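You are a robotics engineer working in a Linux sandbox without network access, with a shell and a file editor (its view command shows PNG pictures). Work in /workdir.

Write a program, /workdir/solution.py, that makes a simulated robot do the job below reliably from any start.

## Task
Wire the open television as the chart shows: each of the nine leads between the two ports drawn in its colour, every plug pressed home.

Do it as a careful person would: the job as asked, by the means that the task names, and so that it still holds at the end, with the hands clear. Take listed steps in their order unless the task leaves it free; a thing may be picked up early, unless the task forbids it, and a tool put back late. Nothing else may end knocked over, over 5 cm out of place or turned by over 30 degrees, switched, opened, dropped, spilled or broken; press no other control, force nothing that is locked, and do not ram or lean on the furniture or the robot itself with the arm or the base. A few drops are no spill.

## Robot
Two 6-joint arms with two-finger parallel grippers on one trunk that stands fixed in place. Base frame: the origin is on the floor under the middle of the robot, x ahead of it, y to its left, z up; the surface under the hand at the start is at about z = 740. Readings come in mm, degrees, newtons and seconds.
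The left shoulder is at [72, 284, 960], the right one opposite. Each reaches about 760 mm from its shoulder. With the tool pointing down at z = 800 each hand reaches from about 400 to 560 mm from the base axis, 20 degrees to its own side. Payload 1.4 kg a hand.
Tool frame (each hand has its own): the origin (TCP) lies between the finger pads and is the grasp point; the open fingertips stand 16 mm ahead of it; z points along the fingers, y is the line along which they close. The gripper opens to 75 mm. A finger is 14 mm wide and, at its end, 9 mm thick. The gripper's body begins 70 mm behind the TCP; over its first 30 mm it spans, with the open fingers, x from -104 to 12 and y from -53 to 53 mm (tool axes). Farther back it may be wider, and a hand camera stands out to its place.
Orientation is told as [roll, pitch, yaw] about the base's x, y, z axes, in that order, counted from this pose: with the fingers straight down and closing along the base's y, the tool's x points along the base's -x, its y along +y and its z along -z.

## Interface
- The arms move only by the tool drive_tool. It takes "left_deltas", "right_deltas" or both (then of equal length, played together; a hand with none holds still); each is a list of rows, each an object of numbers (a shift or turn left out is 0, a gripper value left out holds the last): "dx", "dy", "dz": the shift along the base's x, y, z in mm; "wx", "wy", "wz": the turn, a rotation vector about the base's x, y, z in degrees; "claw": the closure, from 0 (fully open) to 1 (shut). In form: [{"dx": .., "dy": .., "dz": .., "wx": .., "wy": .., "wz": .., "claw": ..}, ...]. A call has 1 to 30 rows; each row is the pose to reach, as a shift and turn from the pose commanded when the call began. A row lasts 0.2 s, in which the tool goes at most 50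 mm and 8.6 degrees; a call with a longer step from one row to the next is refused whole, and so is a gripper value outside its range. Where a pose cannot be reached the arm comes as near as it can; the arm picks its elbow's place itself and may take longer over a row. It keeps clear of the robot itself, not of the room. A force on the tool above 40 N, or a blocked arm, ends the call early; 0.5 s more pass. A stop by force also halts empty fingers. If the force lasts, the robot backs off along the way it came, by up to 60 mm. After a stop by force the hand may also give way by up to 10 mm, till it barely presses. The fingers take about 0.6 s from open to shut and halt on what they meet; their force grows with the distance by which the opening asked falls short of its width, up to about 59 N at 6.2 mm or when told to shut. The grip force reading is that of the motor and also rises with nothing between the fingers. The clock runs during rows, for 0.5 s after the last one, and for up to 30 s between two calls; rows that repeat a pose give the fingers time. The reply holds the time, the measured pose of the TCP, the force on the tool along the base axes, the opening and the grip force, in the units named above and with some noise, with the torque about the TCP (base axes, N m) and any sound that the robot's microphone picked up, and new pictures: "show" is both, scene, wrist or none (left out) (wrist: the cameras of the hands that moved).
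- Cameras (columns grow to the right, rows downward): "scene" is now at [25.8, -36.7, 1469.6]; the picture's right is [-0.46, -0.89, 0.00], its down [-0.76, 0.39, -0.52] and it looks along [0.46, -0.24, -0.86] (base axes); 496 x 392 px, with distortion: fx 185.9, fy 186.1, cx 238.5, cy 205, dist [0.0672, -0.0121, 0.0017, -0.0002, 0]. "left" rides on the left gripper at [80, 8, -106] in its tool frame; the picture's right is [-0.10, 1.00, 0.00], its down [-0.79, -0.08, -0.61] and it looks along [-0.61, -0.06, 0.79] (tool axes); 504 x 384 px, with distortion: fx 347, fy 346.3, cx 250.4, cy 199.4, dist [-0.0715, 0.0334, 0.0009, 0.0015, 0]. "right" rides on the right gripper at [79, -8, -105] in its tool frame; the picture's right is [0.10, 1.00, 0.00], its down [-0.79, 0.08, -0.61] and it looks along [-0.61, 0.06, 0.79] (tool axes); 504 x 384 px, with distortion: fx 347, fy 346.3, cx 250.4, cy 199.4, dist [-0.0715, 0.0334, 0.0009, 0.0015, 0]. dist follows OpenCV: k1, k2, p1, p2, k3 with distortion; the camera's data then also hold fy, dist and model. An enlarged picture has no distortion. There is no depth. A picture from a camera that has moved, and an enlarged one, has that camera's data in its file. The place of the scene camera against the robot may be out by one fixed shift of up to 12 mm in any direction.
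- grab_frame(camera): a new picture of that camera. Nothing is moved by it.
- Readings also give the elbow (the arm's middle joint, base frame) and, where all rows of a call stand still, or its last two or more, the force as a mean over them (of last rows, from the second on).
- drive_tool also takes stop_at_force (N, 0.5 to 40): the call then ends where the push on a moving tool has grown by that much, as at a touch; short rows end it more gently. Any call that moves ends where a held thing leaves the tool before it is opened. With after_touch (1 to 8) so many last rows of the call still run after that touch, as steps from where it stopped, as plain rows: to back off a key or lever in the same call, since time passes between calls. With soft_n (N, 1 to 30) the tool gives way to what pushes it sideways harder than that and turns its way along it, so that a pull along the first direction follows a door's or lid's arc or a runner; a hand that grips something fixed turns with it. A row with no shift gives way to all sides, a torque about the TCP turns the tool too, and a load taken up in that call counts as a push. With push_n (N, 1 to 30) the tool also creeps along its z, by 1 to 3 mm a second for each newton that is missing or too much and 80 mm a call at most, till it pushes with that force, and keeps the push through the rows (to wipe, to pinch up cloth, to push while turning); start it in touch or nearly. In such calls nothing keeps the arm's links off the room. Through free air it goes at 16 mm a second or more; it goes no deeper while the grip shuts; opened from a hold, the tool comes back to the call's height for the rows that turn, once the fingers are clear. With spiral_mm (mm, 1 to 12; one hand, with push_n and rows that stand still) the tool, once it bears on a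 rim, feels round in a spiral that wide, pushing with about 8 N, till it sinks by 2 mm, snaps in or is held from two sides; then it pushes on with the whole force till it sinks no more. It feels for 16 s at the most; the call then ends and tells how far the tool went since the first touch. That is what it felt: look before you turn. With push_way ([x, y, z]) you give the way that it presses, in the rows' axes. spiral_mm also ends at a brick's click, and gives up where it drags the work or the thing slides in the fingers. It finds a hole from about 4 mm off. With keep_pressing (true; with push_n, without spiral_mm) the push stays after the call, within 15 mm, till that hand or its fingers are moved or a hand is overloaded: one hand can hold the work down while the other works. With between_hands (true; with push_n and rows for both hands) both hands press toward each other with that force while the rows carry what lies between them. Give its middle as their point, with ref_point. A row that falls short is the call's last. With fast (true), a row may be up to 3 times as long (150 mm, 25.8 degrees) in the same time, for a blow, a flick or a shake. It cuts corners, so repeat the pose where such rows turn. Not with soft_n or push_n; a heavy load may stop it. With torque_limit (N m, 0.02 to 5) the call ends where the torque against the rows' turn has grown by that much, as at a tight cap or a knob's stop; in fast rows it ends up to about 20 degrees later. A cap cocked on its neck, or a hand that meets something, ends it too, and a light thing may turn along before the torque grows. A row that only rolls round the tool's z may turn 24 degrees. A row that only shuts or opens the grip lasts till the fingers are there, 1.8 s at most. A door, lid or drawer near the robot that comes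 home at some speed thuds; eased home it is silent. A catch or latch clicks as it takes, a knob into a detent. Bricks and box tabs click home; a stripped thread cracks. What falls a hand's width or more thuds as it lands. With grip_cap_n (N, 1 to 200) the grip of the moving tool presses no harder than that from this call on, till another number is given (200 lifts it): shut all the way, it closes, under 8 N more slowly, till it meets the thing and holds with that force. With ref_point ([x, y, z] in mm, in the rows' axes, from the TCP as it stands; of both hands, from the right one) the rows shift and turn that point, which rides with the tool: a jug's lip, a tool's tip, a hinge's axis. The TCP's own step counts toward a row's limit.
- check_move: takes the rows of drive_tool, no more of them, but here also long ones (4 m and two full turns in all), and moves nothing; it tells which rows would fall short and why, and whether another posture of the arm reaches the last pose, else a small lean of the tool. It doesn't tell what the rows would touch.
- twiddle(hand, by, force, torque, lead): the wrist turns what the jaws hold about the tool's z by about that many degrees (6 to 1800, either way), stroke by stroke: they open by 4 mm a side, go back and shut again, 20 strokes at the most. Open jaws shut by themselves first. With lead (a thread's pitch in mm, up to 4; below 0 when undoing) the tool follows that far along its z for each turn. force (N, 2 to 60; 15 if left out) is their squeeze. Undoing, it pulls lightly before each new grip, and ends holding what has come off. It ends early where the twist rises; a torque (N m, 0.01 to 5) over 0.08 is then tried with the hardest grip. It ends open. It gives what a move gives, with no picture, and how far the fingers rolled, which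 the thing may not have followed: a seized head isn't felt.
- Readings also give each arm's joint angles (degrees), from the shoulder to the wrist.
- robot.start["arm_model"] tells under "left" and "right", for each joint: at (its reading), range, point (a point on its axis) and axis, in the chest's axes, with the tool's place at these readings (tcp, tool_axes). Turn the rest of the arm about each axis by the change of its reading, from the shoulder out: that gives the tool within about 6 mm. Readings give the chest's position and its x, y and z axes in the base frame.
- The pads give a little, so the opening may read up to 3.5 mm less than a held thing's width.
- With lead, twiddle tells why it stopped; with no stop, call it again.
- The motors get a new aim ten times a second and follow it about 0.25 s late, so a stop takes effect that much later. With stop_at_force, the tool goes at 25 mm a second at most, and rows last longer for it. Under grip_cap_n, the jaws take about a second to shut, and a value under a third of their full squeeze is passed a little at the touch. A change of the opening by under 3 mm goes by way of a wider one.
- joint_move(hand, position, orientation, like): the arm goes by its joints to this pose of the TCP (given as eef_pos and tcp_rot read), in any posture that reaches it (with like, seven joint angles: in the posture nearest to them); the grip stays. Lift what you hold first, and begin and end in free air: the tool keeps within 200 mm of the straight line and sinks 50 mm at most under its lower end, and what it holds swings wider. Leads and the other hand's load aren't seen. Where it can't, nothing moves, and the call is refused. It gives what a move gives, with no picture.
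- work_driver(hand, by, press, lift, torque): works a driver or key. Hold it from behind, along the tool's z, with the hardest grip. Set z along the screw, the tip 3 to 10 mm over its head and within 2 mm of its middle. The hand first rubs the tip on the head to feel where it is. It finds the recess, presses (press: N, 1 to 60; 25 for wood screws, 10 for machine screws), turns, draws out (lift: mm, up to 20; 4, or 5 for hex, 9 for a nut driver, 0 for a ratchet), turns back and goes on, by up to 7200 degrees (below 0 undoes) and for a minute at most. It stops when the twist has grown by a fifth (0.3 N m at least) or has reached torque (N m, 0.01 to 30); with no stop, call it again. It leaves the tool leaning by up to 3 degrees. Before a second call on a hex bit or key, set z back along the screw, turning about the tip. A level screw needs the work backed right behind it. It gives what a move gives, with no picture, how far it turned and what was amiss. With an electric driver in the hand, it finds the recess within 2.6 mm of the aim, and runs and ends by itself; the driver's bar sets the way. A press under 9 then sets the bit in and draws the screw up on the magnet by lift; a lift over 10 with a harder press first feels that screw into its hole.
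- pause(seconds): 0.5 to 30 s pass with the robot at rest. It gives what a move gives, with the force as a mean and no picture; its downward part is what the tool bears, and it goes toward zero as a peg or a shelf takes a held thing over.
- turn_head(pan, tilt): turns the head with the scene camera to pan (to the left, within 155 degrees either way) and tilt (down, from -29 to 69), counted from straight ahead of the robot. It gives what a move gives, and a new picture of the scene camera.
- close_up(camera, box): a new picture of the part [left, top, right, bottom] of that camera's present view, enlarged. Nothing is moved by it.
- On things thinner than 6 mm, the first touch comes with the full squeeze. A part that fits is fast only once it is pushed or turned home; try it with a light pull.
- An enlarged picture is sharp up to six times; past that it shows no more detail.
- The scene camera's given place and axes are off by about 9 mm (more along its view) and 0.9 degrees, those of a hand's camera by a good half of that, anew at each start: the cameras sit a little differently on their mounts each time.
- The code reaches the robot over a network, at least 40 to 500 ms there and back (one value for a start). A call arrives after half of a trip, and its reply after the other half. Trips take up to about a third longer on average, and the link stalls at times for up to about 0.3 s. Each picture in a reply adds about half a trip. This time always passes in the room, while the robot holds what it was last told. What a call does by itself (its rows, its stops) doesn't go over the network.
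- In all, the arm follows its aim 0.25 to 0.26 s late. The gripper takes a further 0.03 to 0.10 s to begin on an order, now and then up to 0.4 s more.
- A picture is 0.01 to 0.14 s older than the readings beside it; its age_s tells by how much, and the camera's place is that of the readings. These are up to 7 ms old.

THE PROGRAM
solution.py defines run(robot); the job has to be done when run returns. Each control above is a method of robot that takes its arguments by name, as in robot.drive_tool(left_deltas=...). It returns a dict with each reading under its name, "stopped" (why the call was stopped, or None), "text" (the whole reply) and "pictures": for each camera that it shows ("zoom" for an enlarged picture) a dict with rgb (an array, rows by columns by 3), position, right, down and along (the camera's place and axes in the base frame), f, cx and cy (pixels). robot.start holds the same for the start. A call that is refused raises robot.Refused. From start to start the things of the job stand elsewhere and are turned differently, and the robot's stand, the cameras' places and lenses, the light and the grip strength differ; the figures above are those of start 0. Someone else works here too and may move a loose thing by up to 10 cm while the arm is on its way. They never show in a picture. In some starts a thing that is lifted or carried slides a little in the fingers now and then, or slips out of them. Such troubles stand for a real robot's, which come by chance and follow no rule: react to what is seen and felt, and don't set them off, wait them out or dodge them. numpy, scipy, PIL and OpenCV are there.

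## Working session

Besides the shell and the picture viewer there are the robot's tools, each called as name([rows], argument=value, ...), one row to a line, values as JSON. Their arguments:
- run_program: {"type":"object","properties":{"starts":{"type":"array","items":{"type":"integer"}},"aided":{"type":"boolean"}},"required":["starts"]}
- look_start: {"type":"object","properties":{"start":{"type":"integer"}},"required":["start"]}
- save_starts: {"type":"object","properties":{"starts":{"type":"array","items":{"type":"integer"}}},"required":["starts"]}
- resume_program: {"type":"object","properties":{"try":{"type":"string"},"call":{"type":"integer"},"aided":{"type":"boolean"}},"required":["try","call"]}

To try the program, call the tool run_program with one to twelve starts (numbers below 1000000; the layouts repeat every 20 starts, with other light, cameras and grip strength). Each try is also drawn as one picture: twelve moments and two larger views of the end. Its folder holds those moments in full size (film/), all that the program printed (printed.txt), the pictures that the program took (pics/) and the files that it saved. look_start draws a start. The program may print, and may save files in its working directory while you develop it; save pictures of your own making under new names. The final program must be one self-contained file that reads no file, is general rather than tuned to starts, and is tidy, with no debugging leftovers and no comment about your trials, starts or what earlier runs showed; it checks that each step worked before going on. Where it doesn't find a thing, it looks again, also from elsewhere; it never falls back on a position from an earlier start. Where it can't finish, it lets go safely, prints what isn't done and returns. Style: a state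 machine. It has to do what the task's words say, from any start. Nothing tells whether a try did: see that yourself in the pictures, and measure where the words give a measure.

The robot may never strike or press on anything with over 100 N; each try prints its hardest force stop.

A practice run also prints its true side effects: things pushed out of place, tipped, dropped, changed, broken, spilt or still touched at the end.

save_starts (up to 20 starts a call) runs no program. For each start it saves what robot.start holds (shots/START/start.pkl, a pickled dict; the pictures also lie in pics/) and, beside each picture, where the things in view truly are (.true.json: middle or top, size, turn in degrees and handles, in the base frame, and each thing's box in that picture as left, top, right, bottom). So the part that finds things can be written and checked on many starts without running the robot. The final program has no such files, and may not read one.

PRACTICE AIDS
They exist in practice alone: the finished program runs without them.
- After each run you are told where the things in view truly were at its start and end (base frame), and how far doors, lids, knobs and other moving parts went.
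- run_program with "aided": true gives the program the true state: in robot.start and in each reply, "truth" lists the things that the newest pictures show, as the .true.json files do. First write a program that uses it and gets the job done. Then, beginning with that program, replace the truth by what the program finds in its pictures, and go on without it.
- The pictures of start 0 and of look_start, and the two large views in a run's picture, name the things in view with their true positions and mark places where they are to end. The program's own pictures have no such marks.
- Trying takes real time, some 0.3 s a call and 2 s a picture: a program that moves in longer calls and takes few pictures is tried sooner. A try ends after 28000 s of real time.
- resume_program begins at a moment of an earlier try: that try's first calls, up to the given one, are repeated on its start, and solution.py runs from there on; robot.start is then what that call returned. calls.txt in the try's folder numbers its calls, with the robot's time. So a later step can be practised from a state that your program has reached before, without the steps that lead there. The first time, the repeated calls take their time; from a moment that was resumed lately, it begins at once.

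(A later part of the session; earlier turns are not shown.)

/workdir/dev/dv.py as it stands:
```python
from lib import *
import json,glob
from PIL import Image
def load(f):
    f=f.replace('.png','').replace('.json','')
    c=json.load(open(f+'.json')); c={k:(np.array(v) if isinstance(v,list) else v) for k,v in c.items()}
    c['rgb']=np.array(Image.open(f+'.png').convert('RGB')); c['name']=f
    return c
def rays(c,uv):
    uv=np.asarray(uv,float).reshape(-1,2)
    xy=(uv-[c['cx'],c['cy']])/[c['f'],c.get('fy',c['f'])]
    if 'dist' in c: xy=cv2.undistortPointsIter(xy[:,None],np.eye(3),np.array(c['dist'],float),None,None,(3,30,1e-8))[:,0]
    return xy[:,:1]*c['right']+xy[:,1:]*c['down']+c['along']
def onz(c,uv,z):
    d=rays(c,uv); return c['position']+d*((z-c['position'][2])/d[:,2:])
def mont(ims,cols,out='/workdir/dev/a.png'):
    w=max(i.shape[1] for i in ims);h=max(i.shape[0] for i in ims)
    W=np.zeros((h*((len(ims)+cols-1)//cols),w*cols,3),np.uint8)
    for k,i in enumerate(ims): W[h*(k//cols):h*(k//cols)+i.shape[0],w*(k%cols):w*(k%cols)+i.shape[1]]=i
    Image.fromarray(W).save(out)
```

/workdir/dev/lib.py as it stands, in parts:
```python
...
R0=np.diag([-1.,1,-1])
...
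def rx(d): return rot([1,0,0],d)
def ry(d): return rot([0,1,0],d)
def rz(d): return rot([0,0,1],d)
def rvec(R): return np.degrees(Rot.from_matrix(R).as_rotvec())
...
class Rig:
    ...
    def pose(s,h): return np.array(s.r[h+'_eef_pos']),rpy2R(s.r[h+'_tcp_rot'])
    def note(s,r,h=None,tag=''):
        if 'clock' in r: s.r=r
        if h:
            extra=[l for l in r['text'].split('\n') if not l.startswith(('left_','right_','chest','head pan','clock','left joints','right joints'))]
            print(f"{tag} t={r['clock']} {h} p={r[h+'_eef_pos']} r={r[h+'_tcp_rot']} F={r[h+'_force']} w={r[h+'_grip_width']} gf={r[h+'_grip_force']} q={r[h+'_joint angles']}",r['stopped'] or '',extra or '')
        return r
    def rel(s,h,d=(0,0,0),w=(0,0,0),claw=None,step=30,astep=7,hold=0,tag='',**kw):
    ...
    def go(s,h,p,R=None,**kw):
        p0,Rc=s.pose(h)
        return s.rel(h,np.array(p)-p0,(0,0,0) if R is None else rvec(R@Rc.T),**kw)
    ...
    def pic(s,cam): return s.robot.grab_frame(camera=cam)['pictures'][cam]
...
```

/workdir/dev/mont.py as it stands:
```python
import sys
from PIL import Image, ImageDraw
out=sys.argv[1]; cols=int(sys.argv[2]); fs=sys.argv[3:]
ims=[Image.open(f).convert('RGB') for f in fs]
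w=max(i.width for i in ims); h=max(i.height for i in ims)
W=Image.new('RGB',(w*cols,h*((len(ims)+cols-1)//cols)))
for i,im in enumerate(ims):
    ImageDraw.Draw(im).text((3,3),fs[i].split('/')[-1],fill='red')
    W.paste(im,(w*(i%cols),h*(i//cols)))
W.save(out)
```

```bash
cd /workdir/dev; cat > t.py <<'E'
from dv import *
from scipy.optimize import least_squares
# plate corner from several starts
pts={0:(377,295),2:(413,314),3:(418,331),4:(374,271),5:(428,333),7:(391,290),12:(431,336),13:(403,317),14:(401,295),17:(420,303)}
cs={s:load(f'../shots/{s}/pics/000_scene') for s in range(20)}
for z in (860,890,920): print(z,np.mean([onz(cs[s],u,z)[0] for s,u in pts.items()],0),np.std([onz(cs[s],u,z)[0] for s,u in pts.items()],0))
pts={1:(76,346),6:(76,301),10:(95,292),15:(134,259),16:(78,362)}
for z in (860,890,920): print(z,np.mean([onz(cs[s],u,z)[0] for s,u in pts.items()],0))
c=load('../runs/004_start0/pics/008_zoom')
print(onz(c,[(57,119),(76,277),(259,118),(314,277)],752))
c=load('../runs/004_start0/pics/007_zoom')
print(onz(c,[(367,233),(156.7,263)],780))
E
python3 t.py; head -c 2500 ../runs/007_start0/printed.txt
```

```text
860 [ -76.88 -431.32  860.  ] [12.06 15.88  0.  ]
890 [ -71.82 -411.59  890.  ] [11.45 15.02  0.  ]
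920 [ -66.76 -391.87  920.  ] [10.84 14.17  0.  ]
860 [-74.87 422.32 860.  ]
890 [-69.81 403.68 890.  ]
920 [-64.76 385.04 920.  ]
[[ 478.5  -158.17  752.  ]
 [ 257.19 -158.69  752.  ]
 [ 479.91 -438.55  752.  ]
 [ 256.96 -442.6   752.  ]]
[[235.67 -13.19 780.  ]
 [195.07 273.21 780.  ]]
 t=2.6 left p=[301.2, 249.5, 999.1] r=[0.2, 0.0, -0.2] F=[0.4, 0.1, 0.2] w=75.0 gf=0.2 q=[10.2, 4.0, 0.0, 96.1, 79.9, 90.2, 10.0]  
 t=5.8 left p=[97.7, 576.1, 1001.4] r=[-0.3, 0.7, -0.2] F=[0.8, -3.8, -2.6] w=75.0 gf=0.1 q=[-73.2, 4.0, 0.0, 95.7, 80.8, 90.5, -73.4]  
 t=9.4 right p=[282.2, -166.7, 805.1] r=[0.0, 25.0, 0.1] F=[-2.2, -0.7, 0.3] w=30.5 gf=0.0 q=[21.9, 40.1, 0.0, 102.1, 61.2, 81.0, 19.9]  
 t=10.2 right p=[285.0, -164.2, 779.7] r=[0.0, 24.7, 0.2] F=[-1.4, 0.3, 1.7] w=30.5 gf=0.0 q=[22.1, 44.1, 0.0, 101.9, 57.1, 81.0, 20.1]  
 t=11.1 right p=[284.7, -164.8, 777.4] r=[0.2, 24.9, -0.1] F=[-1.0, -0.5, 0.0] w=30.5 gf=0.1 q=[21.9, 44.3, 0.0, 102.2, 56.7, 80.8, 20.1]  
   truth [([275.0, -165.0, 748.0], -90.0, 90, [744.0, 753.0]), ([501.0, -165.0, 748.0], -90.0, 90, [744.0, 753.0])]
 t=12.8 right p=[284.4, -164.3, 765.9] r=[0.2, 25.1, 0.0] F=[0.0, -0.1, -0.3] w=30.5 gf=0.0 q=[22.0, 46.3, 0.0, 102.0, 55.1, 80.7, 20.1] stopped in row 4 (right hand): the force on the tool changed by as much as was asked; the commanded pose now lies on the row's line, as far along as the tool got ["stopped in row 4 (right hand): the force on the tool changed by as much as was asked; the commanded pose now lies on the row's line, as far along as the tool got"]
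   truth [([275.0, -165.0, 748.0], -90.0, 90, [744.0, 753.0]), ([501.0, -165.0, 748.0], -90.0, 90, [744.0, 753.0])]
grip t=15.8 right p=[284.2, -164.5, 765.7] r=[0.1, 25.2, -0.1] F=[0.5, -0.1, -0.6] w=10.1 gf=12.3 q=[22.0, 46.3, 0.0, 102.1, 55.1, 80.7, 20.2]  
   truth [([275.0, -163.0, 749.0], -91.0, 90, [744.0, 753.0]), ([501.0, -165.0, 748.0], -90.0, 90, [744.0, 753.0])]
 t=17.1 right p=[283.1, -165.7, 802.9] r=[0.0, 25.4, -0.2] F=[-0.6, -0.2, -1.8] w=10.1 gf=12.3 q=[21.8, 40.9, 0.0, 101.6, 61.3, 80.7, 20.1]  
   truth [([273.0, -164.0, 785.0], -91.0, 90, [781.0, 790.0]), ([495.0, -165.0, 748.0], -90.0, 90, [744.0, 753.0])]
 t=19.5 right p=[290.3, -163.3, 793.5] r=[-0.1, -22.7, 0.2] F=[0.9, -0.1, -0.3] w=10.1 gf=12.9 q=[33.5, 7.7, 0.0, 144.1, 9.0, 102.3, 31.2]  ["right hand out of reach, approached as far as the arm can: row 8 (row 8: the arm would meet the robot's body; short by 3.0 mm and 7.0 degrees)"]
 t=20.4 right p=[290.2, -163.3, 793.4] r=[-0.1, -22.6, 0.2] F=[1.2, 0.6, 0.3] w=10.1 gf=12.9 q=[33.5, 7.7, 0.0, 144.2, 9.0, 102.3, 31.2]  ["right hand out of reach, approached as far as the arm can: row 1 (row 1: the arm would meet the robot's body; short by 5.0 mm and 4.0 degrees)"]
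   truth [([292.0, -164.0, 
```

```bash
cd /workdir/dev; cat > e4.py <<'E'
def run(robot):
    g=Rig(robot)
    g.go('left',[300,250,1000]); g.go('right',[100,-600,1000])
    h='left'
    g.go(h,[330,200,850],R0)
    p0,Rc=g.pose(h)
    def chk(p,R,q):
        w=rvec(R@Rc.T)
        rows=[dict(zip(('dx','dy','dz','wx','wy','wz'),map(float,np.r_[np.array(x)-p0,w]))) for x in (p,q)]
        r=robot.check_move(left_deltas=rows)
        return r
    r=chk([330,200,800],R0,[100,200,800]); print(r)
    for tag,R in (('down',R0),('out20',ry(-20)@R0),('in20',ry(20)@R0),('yaw90',rz(90)@R0),('yaw-90',rz(-90)@R0),('yaw45',rz(45)@R0)):
        for y,z in ((100,800),(100,760),(100,860),(450,800),(560,800)):
            r=chk([330,y,z],R,[30,y,z]); print(tag,y,z,r['text'][:330].replace('\n',' | '))
E
cat lib.py e4.py > ../solution.py; cat > t.py <<'E'
from dv import *
c=load('../runs/004_start0/pics/007_zoom')
for z in (880,900,920): print(onz(c,[(50,297),(450,294)],z))
E
python3 t.py
```

```text
[[ 135.14  345.51  880.  ]
 [ 137.94 -104.04  880.  ]]
[[ 131.79  333.82  900.  ]
 [ 134.5  -100.52  900.  ]]
[[128.44 322.13 920.  ]
 [131.05 -97.   920.  ]]
```

run_program(starts=[0])

```text
start 0: the program ran to its end; ended at 12 s after 34 calls; force stops 0; side effects: none; picture: runs/008_start0/film.png
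truly, at the start (base frame, mm): yellow lead middle [388.0, -165.0, 746.0]; yellow plug middle [275.0, -165.0, 748.0], turned -90.0 degrees; yellow plug middle [501.0, -165.0, 748.0], turned -90.0 degrees; blue lead middle [388.0, -200.0, 746.0]; blue plug middle [275.0, -200.0, 748.0], turned -90.0 degrees; blue plug middle [501.0, -200.0, 748.0], turned -90.0 degrees; brown lead middle [388.0, -235.0, 746.0]; brown plug middle [275.0, -235.0, 748.0], turned -90.0 degrees; brown plug middle [501.0, -235.0, 748.0], turned -90.0 degrees; green lead middle [388.0, -270.0, 746.0]; green plug middle [275.0, -270.0, 748.0], turned -90.0 degrees; green plug middle [501.0, -270.0, 748.0], turned -90.0 degrees; white lead middle [388.0, -305.0, 746.0]; white plug middle [275.0, -305.0, 748.0], turned -90.0 degrees; white plug middle [501.0, -305.0, 748.0], turned -90.0 degrees; pink lead middle [388.0, -340.0, 746.0]
truly, at the end (base frame, mm): yellow lead middle [388.0, -165.0, 746.0]; yellow plug middle [275.0, -165.0, 748.0], turned -90.0 degrees; yellow plug middle [501.0, -165.0, 748.0], turned -90.0 degrees; blue lead middle [388.0, -200.0, 746.0]; blue plug middle [275.0, -200.0, 748.0], turned -90.0 degrees; blue plug middle [501.0, -200.0, 748.0], turned -90.0 degrees; brown lead middle [388.0, -235.0, 746.0]; brown plug middle [275.0, -235.0, 748.0], turned -90.0 degrees; green lead middle [388.0, -270.0, 746.0]; green plug middle [275.0, -270.0, 748.0], turned -90.0 degrees; white lead middle [388.0, -305.0, 746.0]; white plug middle [275.0, -305.0, 748.0], turned -90.0 degrees; white plug middle [501.0, -305.0, 748.0], turned -90.0 degrees; pink lead middle [388.0, -340.0, 746.0]; pink plug middle [275.0, -340.0, 748.0], turned -90.0 degrees; pink plug middle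 [501.0, -340.0, 748.0], turned -90.0 degrees
osture reaches the last pose from here)
in20 560 800 every row is in reach
yaw90 100 800 left hand would fall short: row 1, 2 (row 1: joint 6 at its end (1 is at the shoulder); short by 4.0 mm and 3.0 degrees; no clear posture reaches the last pose from here)
yaw90 100 760 left hand would fall short: row 1, 2 (row 1: joint 6 at its end (1 is at the shoulder); short by 5.0 mm and 3.0 degrees; no clear posture reaches the last pose from here)
yaw90 100 860 left hand would fall short: row 1, 2 (row 1: joint 6 at its end (1 is at the shoulder); short by 4.0 mm and 3.0 degrees; no clear posture reaches the last pose from here)
yaw90 450 800 left hand would fall short: row 2 (row 2: the arm would meet the robot's body; short by 83.0 mm and 0.0 degrees; another posture of the arm reaches the last pose)
yaw90 560 800 every row is in reach
yaw-90 100 800 left hand would fall short: row 2 (row 2: the arm would meet the robot's body; short by 200.0 mm and 0.0 degrees; no clear posture reaches the last pose from here)
yaw-90 100 760 left hand would fall short: row 2 (row 2: the arm would meet the robot's body; short by 200.0 mm and 0.0 degrees; no clear posture reaches the last pose from here)
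yaw-90 100 860 left hand would fall short: row 2 (row 2: the arm would meet the robot's body; short by 183.0 mm and 0.0 degrees; no clear posture reaches the last pose from here)
yaw-90 450 800 left hand would fall short: row 2 (row 2: joint 6 at its end (1 is at the shoulder); short by 211.0 mm and 0.0 degrees; no clear posture reaches the last pose from here)
yaw-90 560 800 left hand would fall short: row 1, 2 (row 1: joint 6 at its end (1 is at the shoulder); short by 24.0 mm and 6.0 degrees; no clear posture reaches the last pose from here)
yaw45 100 800 left hand would fall short: row 2 (row 2: the arm would meet the robot's body; short by 188.0 mm and 0.0 degrees; no clear posture reaches the last pose from here)
yaw45 100 760 left hand would fall short: row 2 (row 2: the arm would meet the robot's body; short by 188.0 mm and 0.0 degrees; no clear posture reaches the last pose from here)
yaw45 100 860 left hand would fall short: row 2 (row 2: the arm would meet the robot's body; short by 177.0 mm and 0.0 degrees; no clear posture reaches the last pose from here)
yaw45 450 800 left hand would fall short: row 2 (row 2: the arm would meet the robot's body; short by 115.0 mm and 0.0 degrees; no clear posture reaches the last pose from here)
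yaw45 560 800 every row is in reach
```

```bash
cd /workdir; cat $(ls -d runs/*/ | tail -1)/printed.txt | cut -c1-230 | head -24
```

```text
 t=2.6 left p=[301.2, 249.5, 999.1] r=[0.2, 0.0, -0.2] F=[0.4, 0.1, 0.2] w=75.0 gf=0.2 q=[10.2, 4.0, 0.0, 96.1, 79.9, 90.2, 10.0]  
 t=5.7 right p=[100.0, -601.1, 1001.8] r=[-0.2, 0.4, 0.0] F=[0.0, 2.9, -1.6] w=75.1 gf=0.1 q=[-74.2, 8.8, 0.0, 90.2, 80.8, 90.4, -74.3]  
 t=7.5 left p=[331.7, 204.4, 854.1] r=[0.0, -0.5, -0.2] F=[-2.1, 0.7, 0.4] w=75.0 gf=0.0 q=[16.9, 18.5, 0.0, 112.6, 48.5, 90.1, 16.7]  
{'stopped': None, 'text': "left hand would fall short: row 2 (row 2: the arm would meet the robot's body; short by 74.0 mm and 0.0 degrees; no clear posture reaches the last pose from here)", 'left hand would fall short': "row 2 (
down 100 800 left hand would fall short: row 2 (row 2: the arm would meet the robot's body; short by 147.0 mm and 0.0 degrees; no clear posture reaches the last pose from here)
down 100 760 left hand would fall short: row 2 (row 2: the arm would meet the robot's body; short by 149.0 mm and 0.0 degrees; no clear posture reaches the last pose from here)
down 100 860 left hand would fall short: row 2 (row 2: the arm would meet the robot's body; short by 147.0 mm and 0.0 degrees; no clear posture reaches the last pose from here)
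down 450 800 left hand would fall short: row 2 (row 2: the arm would meet the robot's body; short by 144.0 mm and 0.0 degrees; no clear posture reaches the last pose from here)
down 560 800 every row is in reach
out20 100 800 left hand would fall short: row 2 (row 2: the arm would meet the robot's body; short by 167.0 mm and 0.0 degrees; no clear posture reaches the last pose from here)
out20 100 760 left hand would fall short: row 2 (row 2: the arm would meet the robot's body; short by 275.0 mm and 0.0 degrees; no clear posture reaches the last pose from here)
out20 100 860 left hand would fall short: row 2 (row 2: the arm would meet the robot's body; short by 148.0 mm and 0.0 degrees; no clear posture reaches the last pose from here)
out20 450 800 left hand would fall short: row 2 (row 2: the arm would meet the robot's body; short by 168.0 mm and 0.0 degrees; no clear posture reaches the last pose from here)
out20 560 800 every row is in reach
in20 100 800 left hand would fall short: row 2 (row 2: the arm would meet the robot's body; short by 147.0 mm and 0.0 degrees; no clear posture reaches the last pose from here)
in20 100 760 left hand would fall short: row 2 (row 2: the arm would meet the robot's body; short by 132.0 mm and 0.0 degrees; no clear posture reaches the last pose from here)
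in20 100 860 left hand would fall short: row 2 (row 2: the arm would meet the robot's body; short by 151.0 mm and 0.0 degrees; no clear posture reaches the last pose from here)
in20 450 800 left hand would fall short: row 2 (row 2: the arm would meet the robot's body; short by 146.0 mm and 0.0 degrees; no clear posture reaches the last pose from here)
in20 560 800 every row is in reach
yaw90 100 800 left hand would fall short: row 1, 2 (row 1: joint 6 at its end (1 is at the shoulder); short by 4.0 mm and 3.0 degrees; no clear posture reaches the last pose from here)
yaw90 100 760 left hand would fall short: row 1, 2 (row 1: joint 6 at its end (1 is at the shoulder); short by 5.0 mm and 3.0 degrees; no clear posture reaches the last pose from here)
yaw90 100 860 left hand would fall short: row 1, 2 (row 1: joint 6 at its end (1 is at the shoulder); short by 4.0 mm and 3.0 degrees; no clear posture reaches the last pose from here)
yaw90 450 800 left hand would fall short: row 2 (row 2: the arm would meet the robot's body; short by 83.0 mm and 0.0 degrees; another posture of the arm reaches the last pose)
yaw90 560 800 every row is in reach
```

```bash
cd /workdir/dev; cat > lay.py <<'E'
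from dv import *
PORT={'pink':((223.5,252.5),(172.5,294)),'blue':((224,132),(175,59)),'purple':((224,-53),(175,-7)),'white':((129,180),(129,101)),'orange':((158.5,-86),(108.5,-38)),'brown':((0,296),(73,294)),'red':((0,176),(73,101)),'yellow':((-4,83),(73,53.5)),'green':((0,0),(73,5.5))}
def layout(s):
    th=[t for c in ('scene','left','right') for t in json.load(open(f'/workdir/shots/{s}/pics/000_{c}.true.json'))['things']]
    y=np.array([t['centre'] for t in th if t['name']=='yellow lead'][0]);p=np.array([t['centre'] for t in th if t['name']=='pink lead'][0])
    a=np.degrees(np.arctan2(*(y-p)[1::-1]))-90
    return a,y
def ports(s):
    a,y=layout(s)
    o=y+rz(a)@[256-388,-20+165,0];R=rz(a+1.3)
    return {k:[(o+R@[*q,0])*[1,1,0]+[0,0,780] for q in v] for k,v in PORT.items()},a+1.3
if __name__=='__main__':
  for s in range(20):
    P,a=ports(s)
    print(s,round(a),' '.join(f"{k}{i}=({P[k][i][0]:.0f},{P[k][i][1]:.0f})" for k,i in (('brown',0),('brown',1),('red',0),('yellow',0),('green',0),('pink',0),('purple',0),('orange',0))))
E
python3 lay.py
```

```text
0 1 brown0=(249,276) brown1=(322,276) red0=(252,156) yellow0=(250,63) green0=(256,-20) pink0=(474,238) purple0=(481,-68) orange0=(416,-102)
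1 46 brown0=(8,399) brown1=(60,451) red0=(94,316) yellow0=(159,249) green0=(221,194) pink0=(194,530) purple0=(415,319) orange0=(393,248)
2 -3 brown0=(283,231) brown1=(356,226) red0=(277,112) yellow0=(269,19) green0=(269,-64) pink0=(504,178) purple0=(491,-128) orange0=(424,-157)
3 6 brown0=(211,264) brown1=(284,270) red0=(223,145) yellow0=(228,52) green0=(240,-30) pink0=(438,243) purple0=(468,-61) orange0=(406,-100)
4 0 brown0=(224,230) brown1=(297,227) red0=(223,110) yellow0=(219,17) green0=(222,-66) pink0=(447,185) purple0=(446,-121) orange0=(380,-153)
5 -2 brown0=(294,272) brown1=(367,268) red0=(290,152) yellow0=(282,59) green0=(284,-24) pink0=(516,221) purple0=(506,-84) orange0=(439,-115)
6 46 brown0=(-53,479) brown1=(-1,531) red0=(33,396) yellow0=(98,329) green0=(160,274) pink0=(133,610) purple0=(354,399) orange0=(332,328)
7 0 brown0=(217,229) brown1=(290,227) red0=(217,109) yellow0=(213,16) green0=(217,-67) pink0=(441,185) purple0=(441,-120) orange0=(376,-153)
8 48 brown0=(36,423) brown1=(87,476) red0=(126,343) yellow0=(192,278) green0=(257,226) pink0=(218,561) purple0=(446,357) orange0=(427,287)
9 1 brown0=(199,276) brown1=(272,276) red0=(202,156) yellow0=(200,63) green0=(206,-20) pink0=(424,238) purple0=(431,-68) orange0=(366,-102)
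10 46 brown0=(53,373) brown1=(105,425) red0=(139,290) yellow0=(204,223) green0=(266,168) pink0=(239,504) purple0=(460,293) orange0=(438,222)
11 -6 brown0=(316,229) brown1=(389,220) red0=(304,110) yellow0=(291,18) green0=(287,-65) pink0=(534,164) purple0=(505,-140) orange0=(437,-166)
12 -2 brown0=(280,325) brown1=(353,321) red0=(276,205) yellow0=(268,112) green0=(269,29) pink0=(502,274) purple0=(492,-31) orange0=(425,-62)
13 1 brown0=(201,274) brown1=(274,274) red0=(204,154) yellow0=(202,61) green0=(208,-22) pink0=(426,236) purple0=(433,-70) orange0=(368,-104)
14 2 brown0=(190,267) brown1=(263,268) red0=(195,148) yellow0=(194,54) green0=(202,-28) pink0=(415,233) purple0=(427,-72) orange0=(363,-108)
15 53 brown0=(25,396) brown1=(71,452) red0=(121,323) yellow0=(192,263) green0=(260,216) pink0=(196,547) purple0=(438,361) orange0=(425,289)
16 43 brown0=(52,435) brown1=(107,483) red0=(133,347) yellow0=(194,276) green0=(253,218) pink0=(245,555) purple0=(453,331) orange0=(428,263)
17 4 brown0=(175,265) brown1=(248,268) red0=(183,145) yellow0=(186,52) green0=(196,-30) pink0=(401,237) purple0=(423,-68) orange0=(360,-105)
18 -3 brown0=(239,319) brown1=(312,314) red0=(233,200) yellow0=(225,107) green0=(225,24) pink0=(460,266) purple0=(447,-40) orange0=(380,-69)
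19 1 brown0=(199,326) brown1=(272,326) red0=(202,206) yellow0=(200,113) green0=(206,30) pink0=(424,288) purple0=(431,-18) orange0=(366,-52)
```

```bash
cd /workdir/dev; cat > e5.py <<'E'
import re
def run(robot):
    g=Rig(robot)
    g.go('left',[300,250,1000]); g.go('right',[100,-600,1000])
    h='left'
    g.go(h,[330,200,850],R0)
    p0,Rc=g.pose(h)
    def chk(ps,R):
        w=rvec(R@Rc.T)
        rows=[dict(zip(('dx','dy','dz','wx','wy','wz'),map(float,np.r_[np.array(x)-p0,w]))) for x in ps]
        t=robot.check_move(left_deltas=rows)['text']
        m=re.search(r'row ([\d, ]+) \(row (\d+): ([^;]*); short by ([\d.]+) mm and ([\d.]+)',t)
        if not m: return 'ok'
        k=int(m[2])-1
        d=np.array(ps[k],float)-(ps[k-1] if k else p0); e=np.array(ps[k])-d/np.linalg.norm(d)*float(m[4])
        return f"r{k+1}:{m[3].replace('the arm would meet the robot','')[:8]}({e[0]:.0f},{e[1]:.0f},{e[2]:.0f})"+('*' if 'another' in t else '')
    for tag,R in (('down',R0),('out20',ry(-20)@R0),('in20',ry(20)@R0),('in40',ry(40)@R0),('in60',ry(60)@R0),('yaw45',rz(45)@R0),('yaw-45',rz(-45)@R0)):
        for y in (150,300):
            print(tag,y,[chk([[330,y,z],[-50,y,z]],R) for z in (640,700,740,770,800,830,860,900,940)])
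    for tag,R in (('down',R0),('yaw45',rz(45)@R0),('yaw90',rz(90)@R0),('yaw135',rz(135)@R0),('yaw90in30',rz(90)@ry(30)@R0)):
        print('side',tag,[chk([[300,400,z],[200,620,z],[x,620,z],[x,300,z]],R) for z in (780,820) for x in (100,30,-50)])
    # gentle push on the side of the television
    g.go(h,[380,380,850],R0,claw=1); g.go(h,[380,385,775],R0); g.pic('scene'); g.pic(h)
    g.rel(h,[0,-60,0],step=5,stop_at_force=8); g.pic(h)
    g.rel(h,[0,-25,0],step=5,stop_at_force=22); g.pic(h); g.note(robot.pause(seconds=0.5),h)
    g.rel(h,[0,30,30]);g.pic('scene')
E
cat lib.py e5.py > ../solution.py
```

```text
(no output)
```

run_program(starts=[0])

```text
start 0: the program ran to its end; ended at 41 s after 170 calls; force stops 0; side effects: none; picture: runs/009_start0/film.png
truly, at the start (base frame, mm): yellow lead middle [388.0, -165.0, 746.0]; yellow plug middle [275.0, -165.0, 748.0], turned -90.0 degrees; yellow plug middle [501.0, -165.0, 748.0], turned -90.0 degrees; blue lead middle [388.0, -200.0, 746.0]; blue plug middle [275.0, -200.0, 748.0], turned -90.0 degrees; blue plug middle [501.0, -200.0, 748.0], turned -90.0 degrees; brown lead middle [388.0, -235.0, 746.0]; brown plug middle [275.0, -235.0, 748.0], turned -90.0 degrees; brown plug middle [501.0, -235.0, 748.0], turned -90.0 degrees; green lead middle [388.0, -270.0, 746.0]; green plug middle [275.0, -270.0, 748.0], turned -90.0 degrees; green plug middle [501.0, -270.0, 748.0], turned -90.0 degrees; white lead middle [388.0, -305.0, 746.0]; white plug middle [275.0, -305.0, 748.0], turned -90.0 degrees; white plug middle [501.0, -305.0, 748.0], turned -90.0 degrees; pink lead middle [388.0, -340.0, 746.0]
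truly, at the end (base frame, mm): yellow lead middle [388.0, -165.0, 746.0]; yellow plug middle [501.0, -165.0, 748.0], turned -90.0 degrees; blue lead middle [388.0, -200.0, 746.0]; blue plug middle [275.0, -200.0, 748.0], turned -90.0 degrees; blue plug middle [501.0, -200.0, 748.0], turned -90.0 degrees; brown lead middle [388.0, -235.0, 746.0]; brown plug middle [275.0, -235.0, 748.0], turned -90.0 degrees; green lead middle [388.0, -270.0, 746.0]; green plug middle [275.0, -270.0, 748.0], turned -90.0 degrees; white lead middle [388.0, -305.0, 746.0]; white plug middle [275.0, -305.0, 748.0], turned -90.0 degrees; pink lead middle [388.0, -340.0, 746.0]; pink plug middle [275.0, -340.0, 748.0], turned -90.0 degrees; purple lead middle [388.0, -375.0, 746.0]; purple plug middle [275.0, -375.0, 748.0], turned -90.0 degrees; red lead middle [388.0, -410.0, 746.0]
"r2:'s body(96,150,900)", "r2:'s body(89,150,940)"]
yaw45 300 ["r2:'s body(177,300,640)", "r2:'s body(252,300,700)", "r2:'s body(249,300,740)", "r2:'s body(217,300,770)", "r2:'s body(217,300,800)", "r2:'s body(214,300,830)", "r2:'s body(207,300,860)", "r2:'s body(168,300,900)", "r2:'s body(168,300,940)"]
yaw-45 150 ["r2:'s body(187,150,640)", "r2:'s body(238,150,700)", "r2:'s body(237,150,740)", "r2:'s body(217,150,770)", "r2:'s body(217,150,800)", "r2:'s body(211,150,830)", "r2:'s body(207,150,860)", "r2:'s body(-18,150,900)", "r2:'s body(-18,150,940)"]
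yaw-45 300 ["r2:'s body(174,300,640)", "r2:'s body(238,300,700)", "r2:'s body(237,300,740)", "r2:'s body(217,300,770)", "r2:'s body(217,300,800)", "r2:'s body(211,300,830)", "r2:'s body(207,300,860)", "r2:'s body(165,300,900)", "r2:'s body(165,300,940)"]
side down ["r4:'s body(100,499,780)", "r4:'s body(30,499,780)", "r4:'s body(-50,501,780)", "r4:'s body(100,498,820)", "r4:'s body(30,497,820)", "r4:'s body(-50,500,820)"]
side yaw45 ["r4:'s body(100,487,780)", "r4:'s body(30,487,780)", "r4:'s body(-50,489,780)", "r4:'s body(100,484,820)", "r4:'s body(30,486,820)", "r4:'s body(-50,489,820)"]
side yaw90 ["r4:'s body(100,476,780)", "r4:'s body(30,459,780)", "r4:'s body(-50,447,780)", "r4:'s body(100,467,820)", "r4:'s body(30,459,820)", "r4:'s body(-50,447,820)"]
side yaw135 ["r4:'s body(100,490,780)", "r4:'s body(30,490,780)", "r4:'s body(-50,474,780)", "r4:'s body(100,489,820)", "r4:'s body(30,489,820)", "r4:'s body(-50,475,820)"]
side yaw90in30 ["r4:'s body(100,437,780)", "r4:'s body(30,442,780)", "r4:'s body(-50,442,780)", "r4:'s body(100,454,820)", "r4:'s body(30,456,820)", "r4:'s body(-50,454,820)"]
 t=31.3 left p=[375.7, 374.0, 847.7] r=[-0.1, 0.4, -0.1] F=[-3.3, -0.5, -1.0] w=0.1 gf=45.2 q=[-11.6, 27.2, 0.0, 101.7, 51.6, 90.0, -11.7]  
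 t=32.6 left p=[383.2, 384.5, 776.6] r=[-0.1, 0.1, 0.5] F=[-1.5, -1.0, 2.1] w=0.1 gf=45.2 q=[-13.1, 36.8, 0.0, 104.7, 38.6, 89.9, -12.6]  
 t=36.0 left p=[381.2, 331.6, 772.9] r=[0.0, 0.4, 0.5] F=[2.5, 1.7, -0.5] w=0.1 gf=45.6 q=[-5.0, 35.8, 0.0, 107.7, 36.9, 90.0, -4.5]  
 t=37.9 left p=[381.3, 327.9, 773.6] r=[4.6, 0.3, 0.5] F=[2.6, 6.6, -1.0] w=0.1 gf=45.4 q=[-2.3, 35.5, 0.0, 108.2, 36.5, 94.6, -1.8]  
 t=39.2 left p=[381.2, 328.0, 773.6] r=[4.6, 0.3, 0.5] F=[1.1, 5.7, -1.5] w=0.1 gf=45.3 q=[-2.3, 35.5, 0.0, 108.2, 36.5, 94.6, -1.9]  
 t=40.3 left p=[380.1, 330.9, 802.0] r=[0.2, 0.5, 0.1] F=[3.3, 0.1, -1.3] w=0.1 gf=45.5 q=[-4.8, 31.8, 0.0, 106.3, 42.4, 90.2, -4.6]
```

```bash
cd /workdir; d=$(ls -d runs/*/ | tail -1); cat $d/printed.txt | cut -c1-260 | tr -d "'\"" | head -22; python3 dev/mont.py dev/a.png 3 $(ls $d/pics/*.png | grep -v 000_)
```

```text
 t=2.6 left p=[301.2, 249.5, 999.1] r=[0.2, 0.0, -0.2] F=[0.4, 0.1, 0.2] w=75.0 gf=0.2 q=[10.2, 4.0, 0.0, 96.1, 79.9, 90.2, 10.0]  
 t=5.7 right p=[100.0, -601.1, 1001.8] r=[-0.2, 0.4, 0.0] F=[0.0, 2.9, -1.6] w=75.1 gf=0.1 q=[-74.2, 8.8, 0.0, 90.2, 80.8, 90.4, -74.3]  
 t=7.5 left p=[331.7, 204.4, 854.1] r=[0.0, -0.5, -0.2] F=[-2.1, 0.7, 0.4] w=75.0 gf=0.0 q=[16.9, 18.5, 0.0, 112.6, 48.5, 90.1, 16.7]  
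down 150 [r2:s body(173,150,640), r2:s body(267,150,700), r2:s body(266,150,740), r2:s body(180,150,770), r2:s body(175,150,800), r2:s body(175,150,830), r2:s body(175,150,860), ok, ok]
down 300 [r2:s body(161,300,640), r2:s body(267,300,700), r2:s body(266,300,740), r2:s body(207,300,770), r2:s body(214,300,800), r2:s body(230,300,830), r2:s body(229,300,860), r2:s body(215,300,900), r2:s body(179,300,940)]
out20 150 [r2:s body(243,150,640), r2:s body(293,150,700), r2:s body(304,150,740), r2:s body(304,150,770), r2:s body(196,150,800), r2:s body(188,150,830), r2:s body(177,150,860), r2:s body(72,150,900), r2:joint 6 (-1,150,940)]
out20 300 [r2:s body(247,300,640), r2:s body(293,300,700), r2:s body(304,300,740), r2:s body(304,300,770), r2:s body(242,300,800), r2:s body(247,300,830), r2:s body(266,300,860), r2:s body(263,300,900), r2:s body(239,300,940)]
in20 150 [r2:s body(202,150,640), r2:s body(221,150,700), r2:s body(159,150,740), r2:s body(166,150,770), r2:s body(177,150,800), r2:s body(182,150,830), r2:s body(182,150,860), r2:s body(72,150,900)*, ok]
in20 300 [r2:s body(202,300,640), r2:s body(221,300,700), r2:s body(160,300,740), r2:s body(166,300,770), r2:s body(182,300,800), r2:s body(188,300,830), r2:s body(188,300,860), r2:s body(168,300,900), r2:s body(149,300,940)]
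in40 150 [r2:s body(165,150,640), r2:s body(167,150,700), r2:s body(128,150,740), r2:s body(155,150,770), r2:s body(179,150,800), r1:joint 4 (330,154,832), r1:joint 4 (330,159,859), r1:joint 4 (330,165,888), r1:joint 4 (331,169,910)*]
in40 300 [r2:s body(165,300,640), r2:s body(167,300,700), r2:s body(128,300,740), r2:s body(155,300,770), r2:s body(179,300,800), r2:s body(183,300,830), r1:joint 4 (330,294,860), r1:joint 4 (330,283,892), r1:joint 4 (331,270,913)]
in60 150 [r1:joint 4 (330,162,687), r1:joint 4 (330,163,737), r1:joint 4 (330,164,769), r1:joint 4 (331,166,795), r1:joint 4 (331,168,818), r1:joint 4 (331,170,839), r1:joint 4 (331,173,858), r1:joint 4 (331,176,878), r1:joint 4 (331,178,895)
in60 300 [r1:joint 4 (330,285,675)*, r1:joint 4 (330,284,726), r1:joint 4 (330,281,763), r1:joint 4 (330,277,790), r1:joint 4 (330,273,815), r1:joint 4 (331,269,838), r1:joint 4 (331,264,858), r1:joint 4 (331,259,880), r1:joint 4 (331,254,899)
yaw45 150 [r2:s body(185,150,640), r2:s body(252,150,700), r2:s body(249,150,740), r2:s body(217,150,770), r2:s body(217,150,800), r2:s body(213,150,830), r2:s body(207,150,860), r2:s body(96,150,900), r2:s body(89,150,940)]
yaw45 300 [r2:s body(177,300,640), r2:s body(252,300,700), r2:s body(249,300,740), r2:s body(217,300,770), r2:s body(217,300,800), r2:s body(214,300,830), r2:s body(207,300,860), r2:s body(168,300,900), r2:s body(168,300,940)]
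yaw-45 150 [r2:s body(187,150,640), r2:s body(238,150,700), r2:s body(237,150,740), r2:s body(217,150,770), r2:s body(217,150,800), r2:s body(211,150,830), r2:s body(207,150,860), r2:s body(-18,150,900), r2:s body(-18,150,940)]
yaw-45 300 [r2:s body(174,300,640), r2:s body(238,300,700), r2:s body(237,300,740), r2:s body(217,300,770), r2:s body(217,300,800), r2:s body(211,300,830), r2:s body(207,300,860), r2:s body(165,300,900), r2:s body(165,300,940)]
side down [r4:s body(100,499,780), r4:s body(30,499,780), r4:s body(-50,501,780), r4:s body(100,498,820), r4:s body(30,497,820), r4:s body(-50,500,820)]
side yaw45 [r4:s body(100,487,780), r4:s body(30,487,780), r4:s body(-50,489,780), r4:s body(100,484,820), r4:s body(30,486,820), r4:s body(-50,489,820)]
side yaw90 [r4:s body(100,476,780), r4:s body(30,459,780), r4:s body(-50,447,780), r4:s body(100,467,820), r4:s body(30,459,820), r4:s body(-50,447,820)]
side yaw135 [r4:s body(100,490,780), r4:s body(30,490,780), r4:s body(-50,474,780), r4:s body(100,489,820), r4:s body(30,489,820), r4:s body(-50,475,820)]
side yaw90in30 [r4:s body(100,437,780), r4:s body(30,442,780), r4:s body(-50,442,780), r4:s body(100,454,820), r4:s body(30,456,820), r4:s body(-50,454,820)]
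```

View /workdir/dev/a.png

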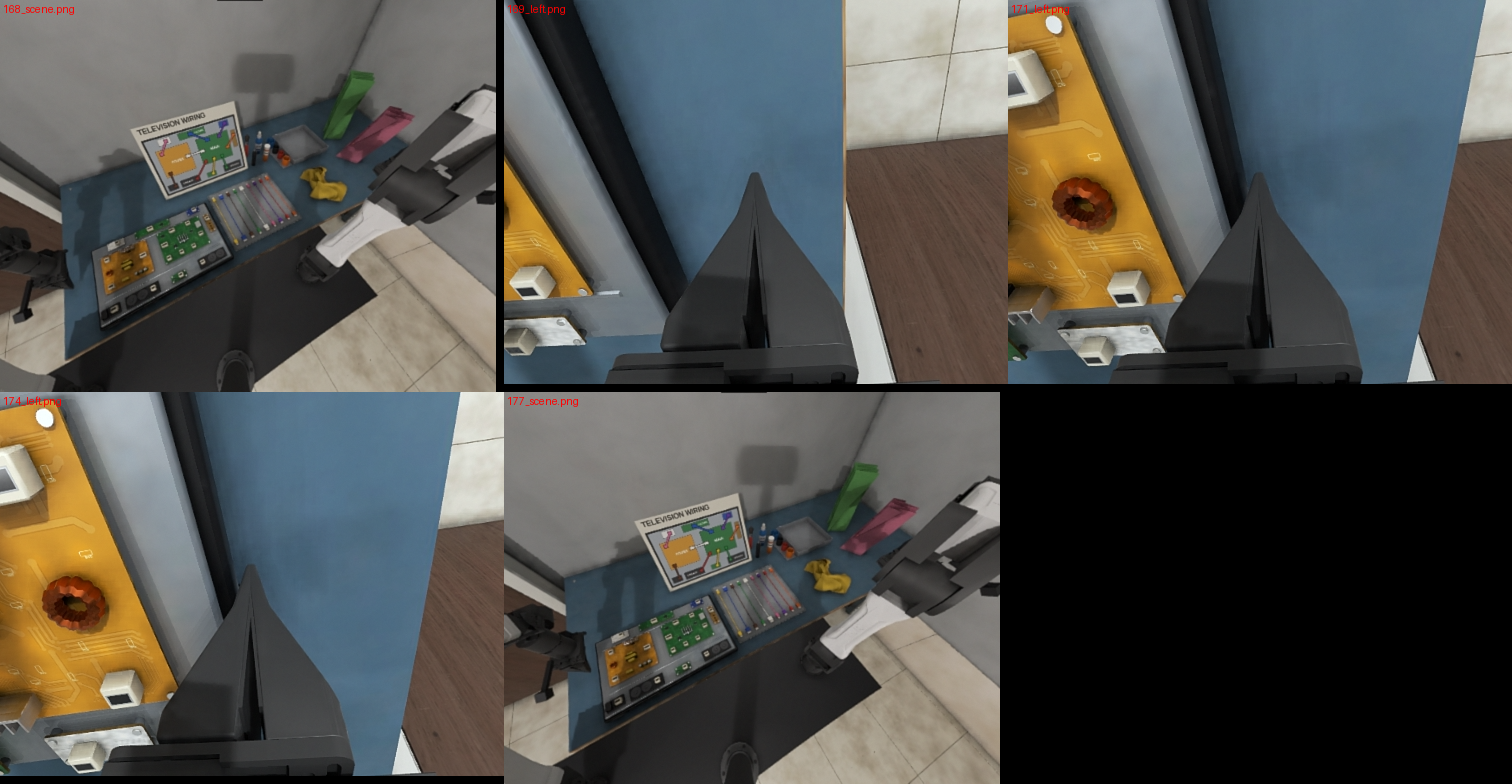

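```bash
cd /workdir/dev; python3 - <<'E'
s=open('lib.py').read()
s=s.replace("""r['stopped'] or '',extra or '')""","""' | '.join(extra)[:260])""")
open('lib.py','w').write(s)
E
cat > e6.py <<'E'
def run(robot):
    g=Rig(robot)
    g.go('left',[300,250,1000]); g.go('right',[100,-600,1000])
    h='left'
    R=rx(-40)@R0
    g.go(h,[360,400,850],R,claw=1); g.go(h,[360,385,772],R);g.go(h,[360,385,772],R); g.pic('scene'); g.pic(h)
    g.rel(h,[0,-60,0],step=5,stop_at_force=8); g.pic(h)
    for k in range(3):
        g.rel(h,[0,-20,-3],step=5,stop_at_force=15);  g.note(robot.pause(seconds=0.5),h); g.pic(h)
    g.rel(h,[0,60,40]);g.pic('scene')
E
cat lib.py e6.py > ../solution.py
```

```text
(no output)
```

run_program(starts=[0])

```text
start 0: the program ran to its end; ended at 24 s after 20 calls; force stops 0; side effects: none; picture: runs/010_start0/film.png
truly, at the start (base frame, mm): yellow lead middle [388.0, -165.0, 746.0]; yellow plug middle [275.0, -165.0, 748.0], turned -90.0 degrees; yellow plug middle [501.0, -165.0, 748.0], turned -90.0 degrees; blue lead middle [388.0, -200.0, 746.0]; blue plug middle [275.0, -200.0, 748.0], turned -90.0 degrees; blue plug middle [501.0, -200.0, 748.0], turned -90.0 degrees; brown lead middle [388.0, -235.0, 746.0]; brown plug middle [275.0, -235.0, 748.0], turned -90.0 degrees; brown plug middle [501.0, -235.0, 748.0], turned -90.0 degrees; green lead middle [388.0, -270.0, 746.0]; green plug middle [275.0, -270.0, 748.0], turned -90.0 degrees; green plug middle [501.0, -270.0, 748.0], turned -90.0 degrees; white lead middle [388.0, -305.0, 746.0]; white plug middle [275.0, -305.0, 748.0], turned -90.0 degrees; white plug middle [501.0, -305.0, 748.0], turned -90.0 degrees; pink lead middle [388.0, -340.0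, 746.0]
truly, at the end (base frame, mm): yellow lead middle [388.0, -165.0, 746.0]; yellow plug middle [501.0, -165.0, 748.0], turned -90.0 degrees; blue lead middle [388.0, -200.0, 746.0]; blue plug middle [275.0, -200.0, 748.0], turned -90.0 degrees; blue plug middle [501.0, -200.0, 748.0], turned -90.0 degrees; brown lead middle [388.0, -235.0, 746.0]; brown plug middle [275.0, -235.0, 748.0], turned -90.0 degrees; green lead middle [388.0, -270.0, 746.0]; green plug middle [275.0, -270.0, 748.0], turned -90.0 degrees; white lead middle [388.0, -305.0, 746.0]; white plug middle [275.0, -305.0, 748.0], turned -90.0 degrees; pink lead middle [388.0, -340.0, 746.0]; pink plug middle [275.0, -340.0, 748.0], turned -90.0 degrees; purple lead middle [388.0, -375.0, 746.0]; purple plug middle [275.0, -375.0, 748.0], turned -90.0 degrees; red lead middle [388.0, -410.0, 746.0]
 t=2.6 left p=[301.2, 249.5, 999.1] r=[0.2, 0.0, -0.2] F=[0.4, 0.1, 0.2] w=75.0 gf=0.2 q=[10.2, 4.0, 0.0, 96.1, 79.9, 90.2, 10.0] 
 t=5.7 right p=[100.0, -601.1, 1001.8] r=[-0.2, 0.4, 0.0] F=[0.0, 2.9, -1.6] w=75.1 gf=0.1 q=[-74.2, 8.8, 0.0, 90.2, 80.8, 90.4, -74.3] 
 t=7.9 left p=[357.7, 399.1, 851.2] r=[-39.9, -0.1, -0.3] F=[-3.7, -3.6, -0.2] w=0.0 gf=45.4 q=[-31.0, 42.9, 0.0, 85.9, 74.6, 56.7, -38.4] 
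 t=9.1 left p=[361.8, 388.4, 775.3] r=[-40.0, -0.3, 0.0] F=[0.7, 0.0, 2.2] w=0.0 gf=45.2 q=[-29.5, 51.0, 0.0, 90.5, 60.7, 55.8, -36.5] 
 t=10.0 left p=[360.1, 384.2, 771.8] r=[-40.4, 0.4, -0.1] F=[-0.4, 0.6, 0.8] w=0.0 gf=45.2 q=[-29.1, 51.6, 0.0, 90.9, 60.3, 55.8, -36.1] 
 t=13.5 left p=[358.9, 341.5, 768.1] r=[-39.5, 0.2, 0.4] F=[-2.9, -2.3, 1.1] w=0.0 gf=45.6 q=[-23.3, 47.0, 0.0, 100.3, 50.7, 54.2, -28.6] stopped in row 12 (left hand): the force on the tool changed by as much as was asked; the commanded pose now lies on the row's line, as far along as the tool got
 t=15.4 left p=[359.8, 337.3, 768.4] r=[-38.6, 0.0, 0.9] F=[0.1, 9.0, 3.6] w=0.0 gf=45.5 q=[-22.5, 45.7, 0.0, 101.9, 48.8, 54.6, -26.8] 
 t=16.5 left p=[359.7, 337.3, 768.4] r=[-38.5, 0.1, 0.9] F=[-0.4, 6.3, 4.4] w=0.0 gf=45.1 q=[-22.5, 45.7, 0.0, 101.9, 48.8, 54.6, -26.8] 
 t=18.4 left p=[360.7, 335.2, 769.2] r=[-35.1, -0.2, 1.1] F=[-1.0, 14.2, 10.0] w=0.0 gf=44.9 q=[-21.0, 43.4, 0.0, 104.1, 45.7, 57.2, -23.9] 
 t=19.5 left p=[360.5, 335.2, 769.1] r=[-35.1, -0.2, 1.1] F=[-0.7, 15.2, 9.1] w=0.0 gf=45.7 q=[-21.0, 43.4, 0.0, 104.1, 45.8, 57.3, -23.9] 
 t=21.4 left p=[361.8, 332.5, 769.4] r=[-31.4, -0.4, 1.2] F=[-2.4, 22.1, 15.7] w=0.0 gf=44.7 q=[-19.3, 41.3, 0.0, 106.1, 43.0, 60.2, -21.0] 
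 t=22.5 left p=[361.7, 332.5, 769.4] r=[-31.4, -0.4, 1.1] F=[-3.0, 21.7, 14.8] w=0.0 gf=45.0 q=[-19.3, 41.3, 0.0, 106.1, 43.0, 60.3, -21.0] 
 t=24.0 left p=[359.0, 340.4, 801.2] r=[-38.7, 0.0, -0.2] F=[-2.4, -2.3, 1.3] w=0.0 gf=45.3 q=[-22.8, 41.8, 0.0, 100.0, 55.7, 54.8, -28.5]
```

```bash
cd /workdir; d=$(ls -d runs/*/ | tail -1); python3 dev/mont.py dev/a.png 4 $(ls $d/pics/*.png | grep -v 000_)
```

```text
(no output)
```

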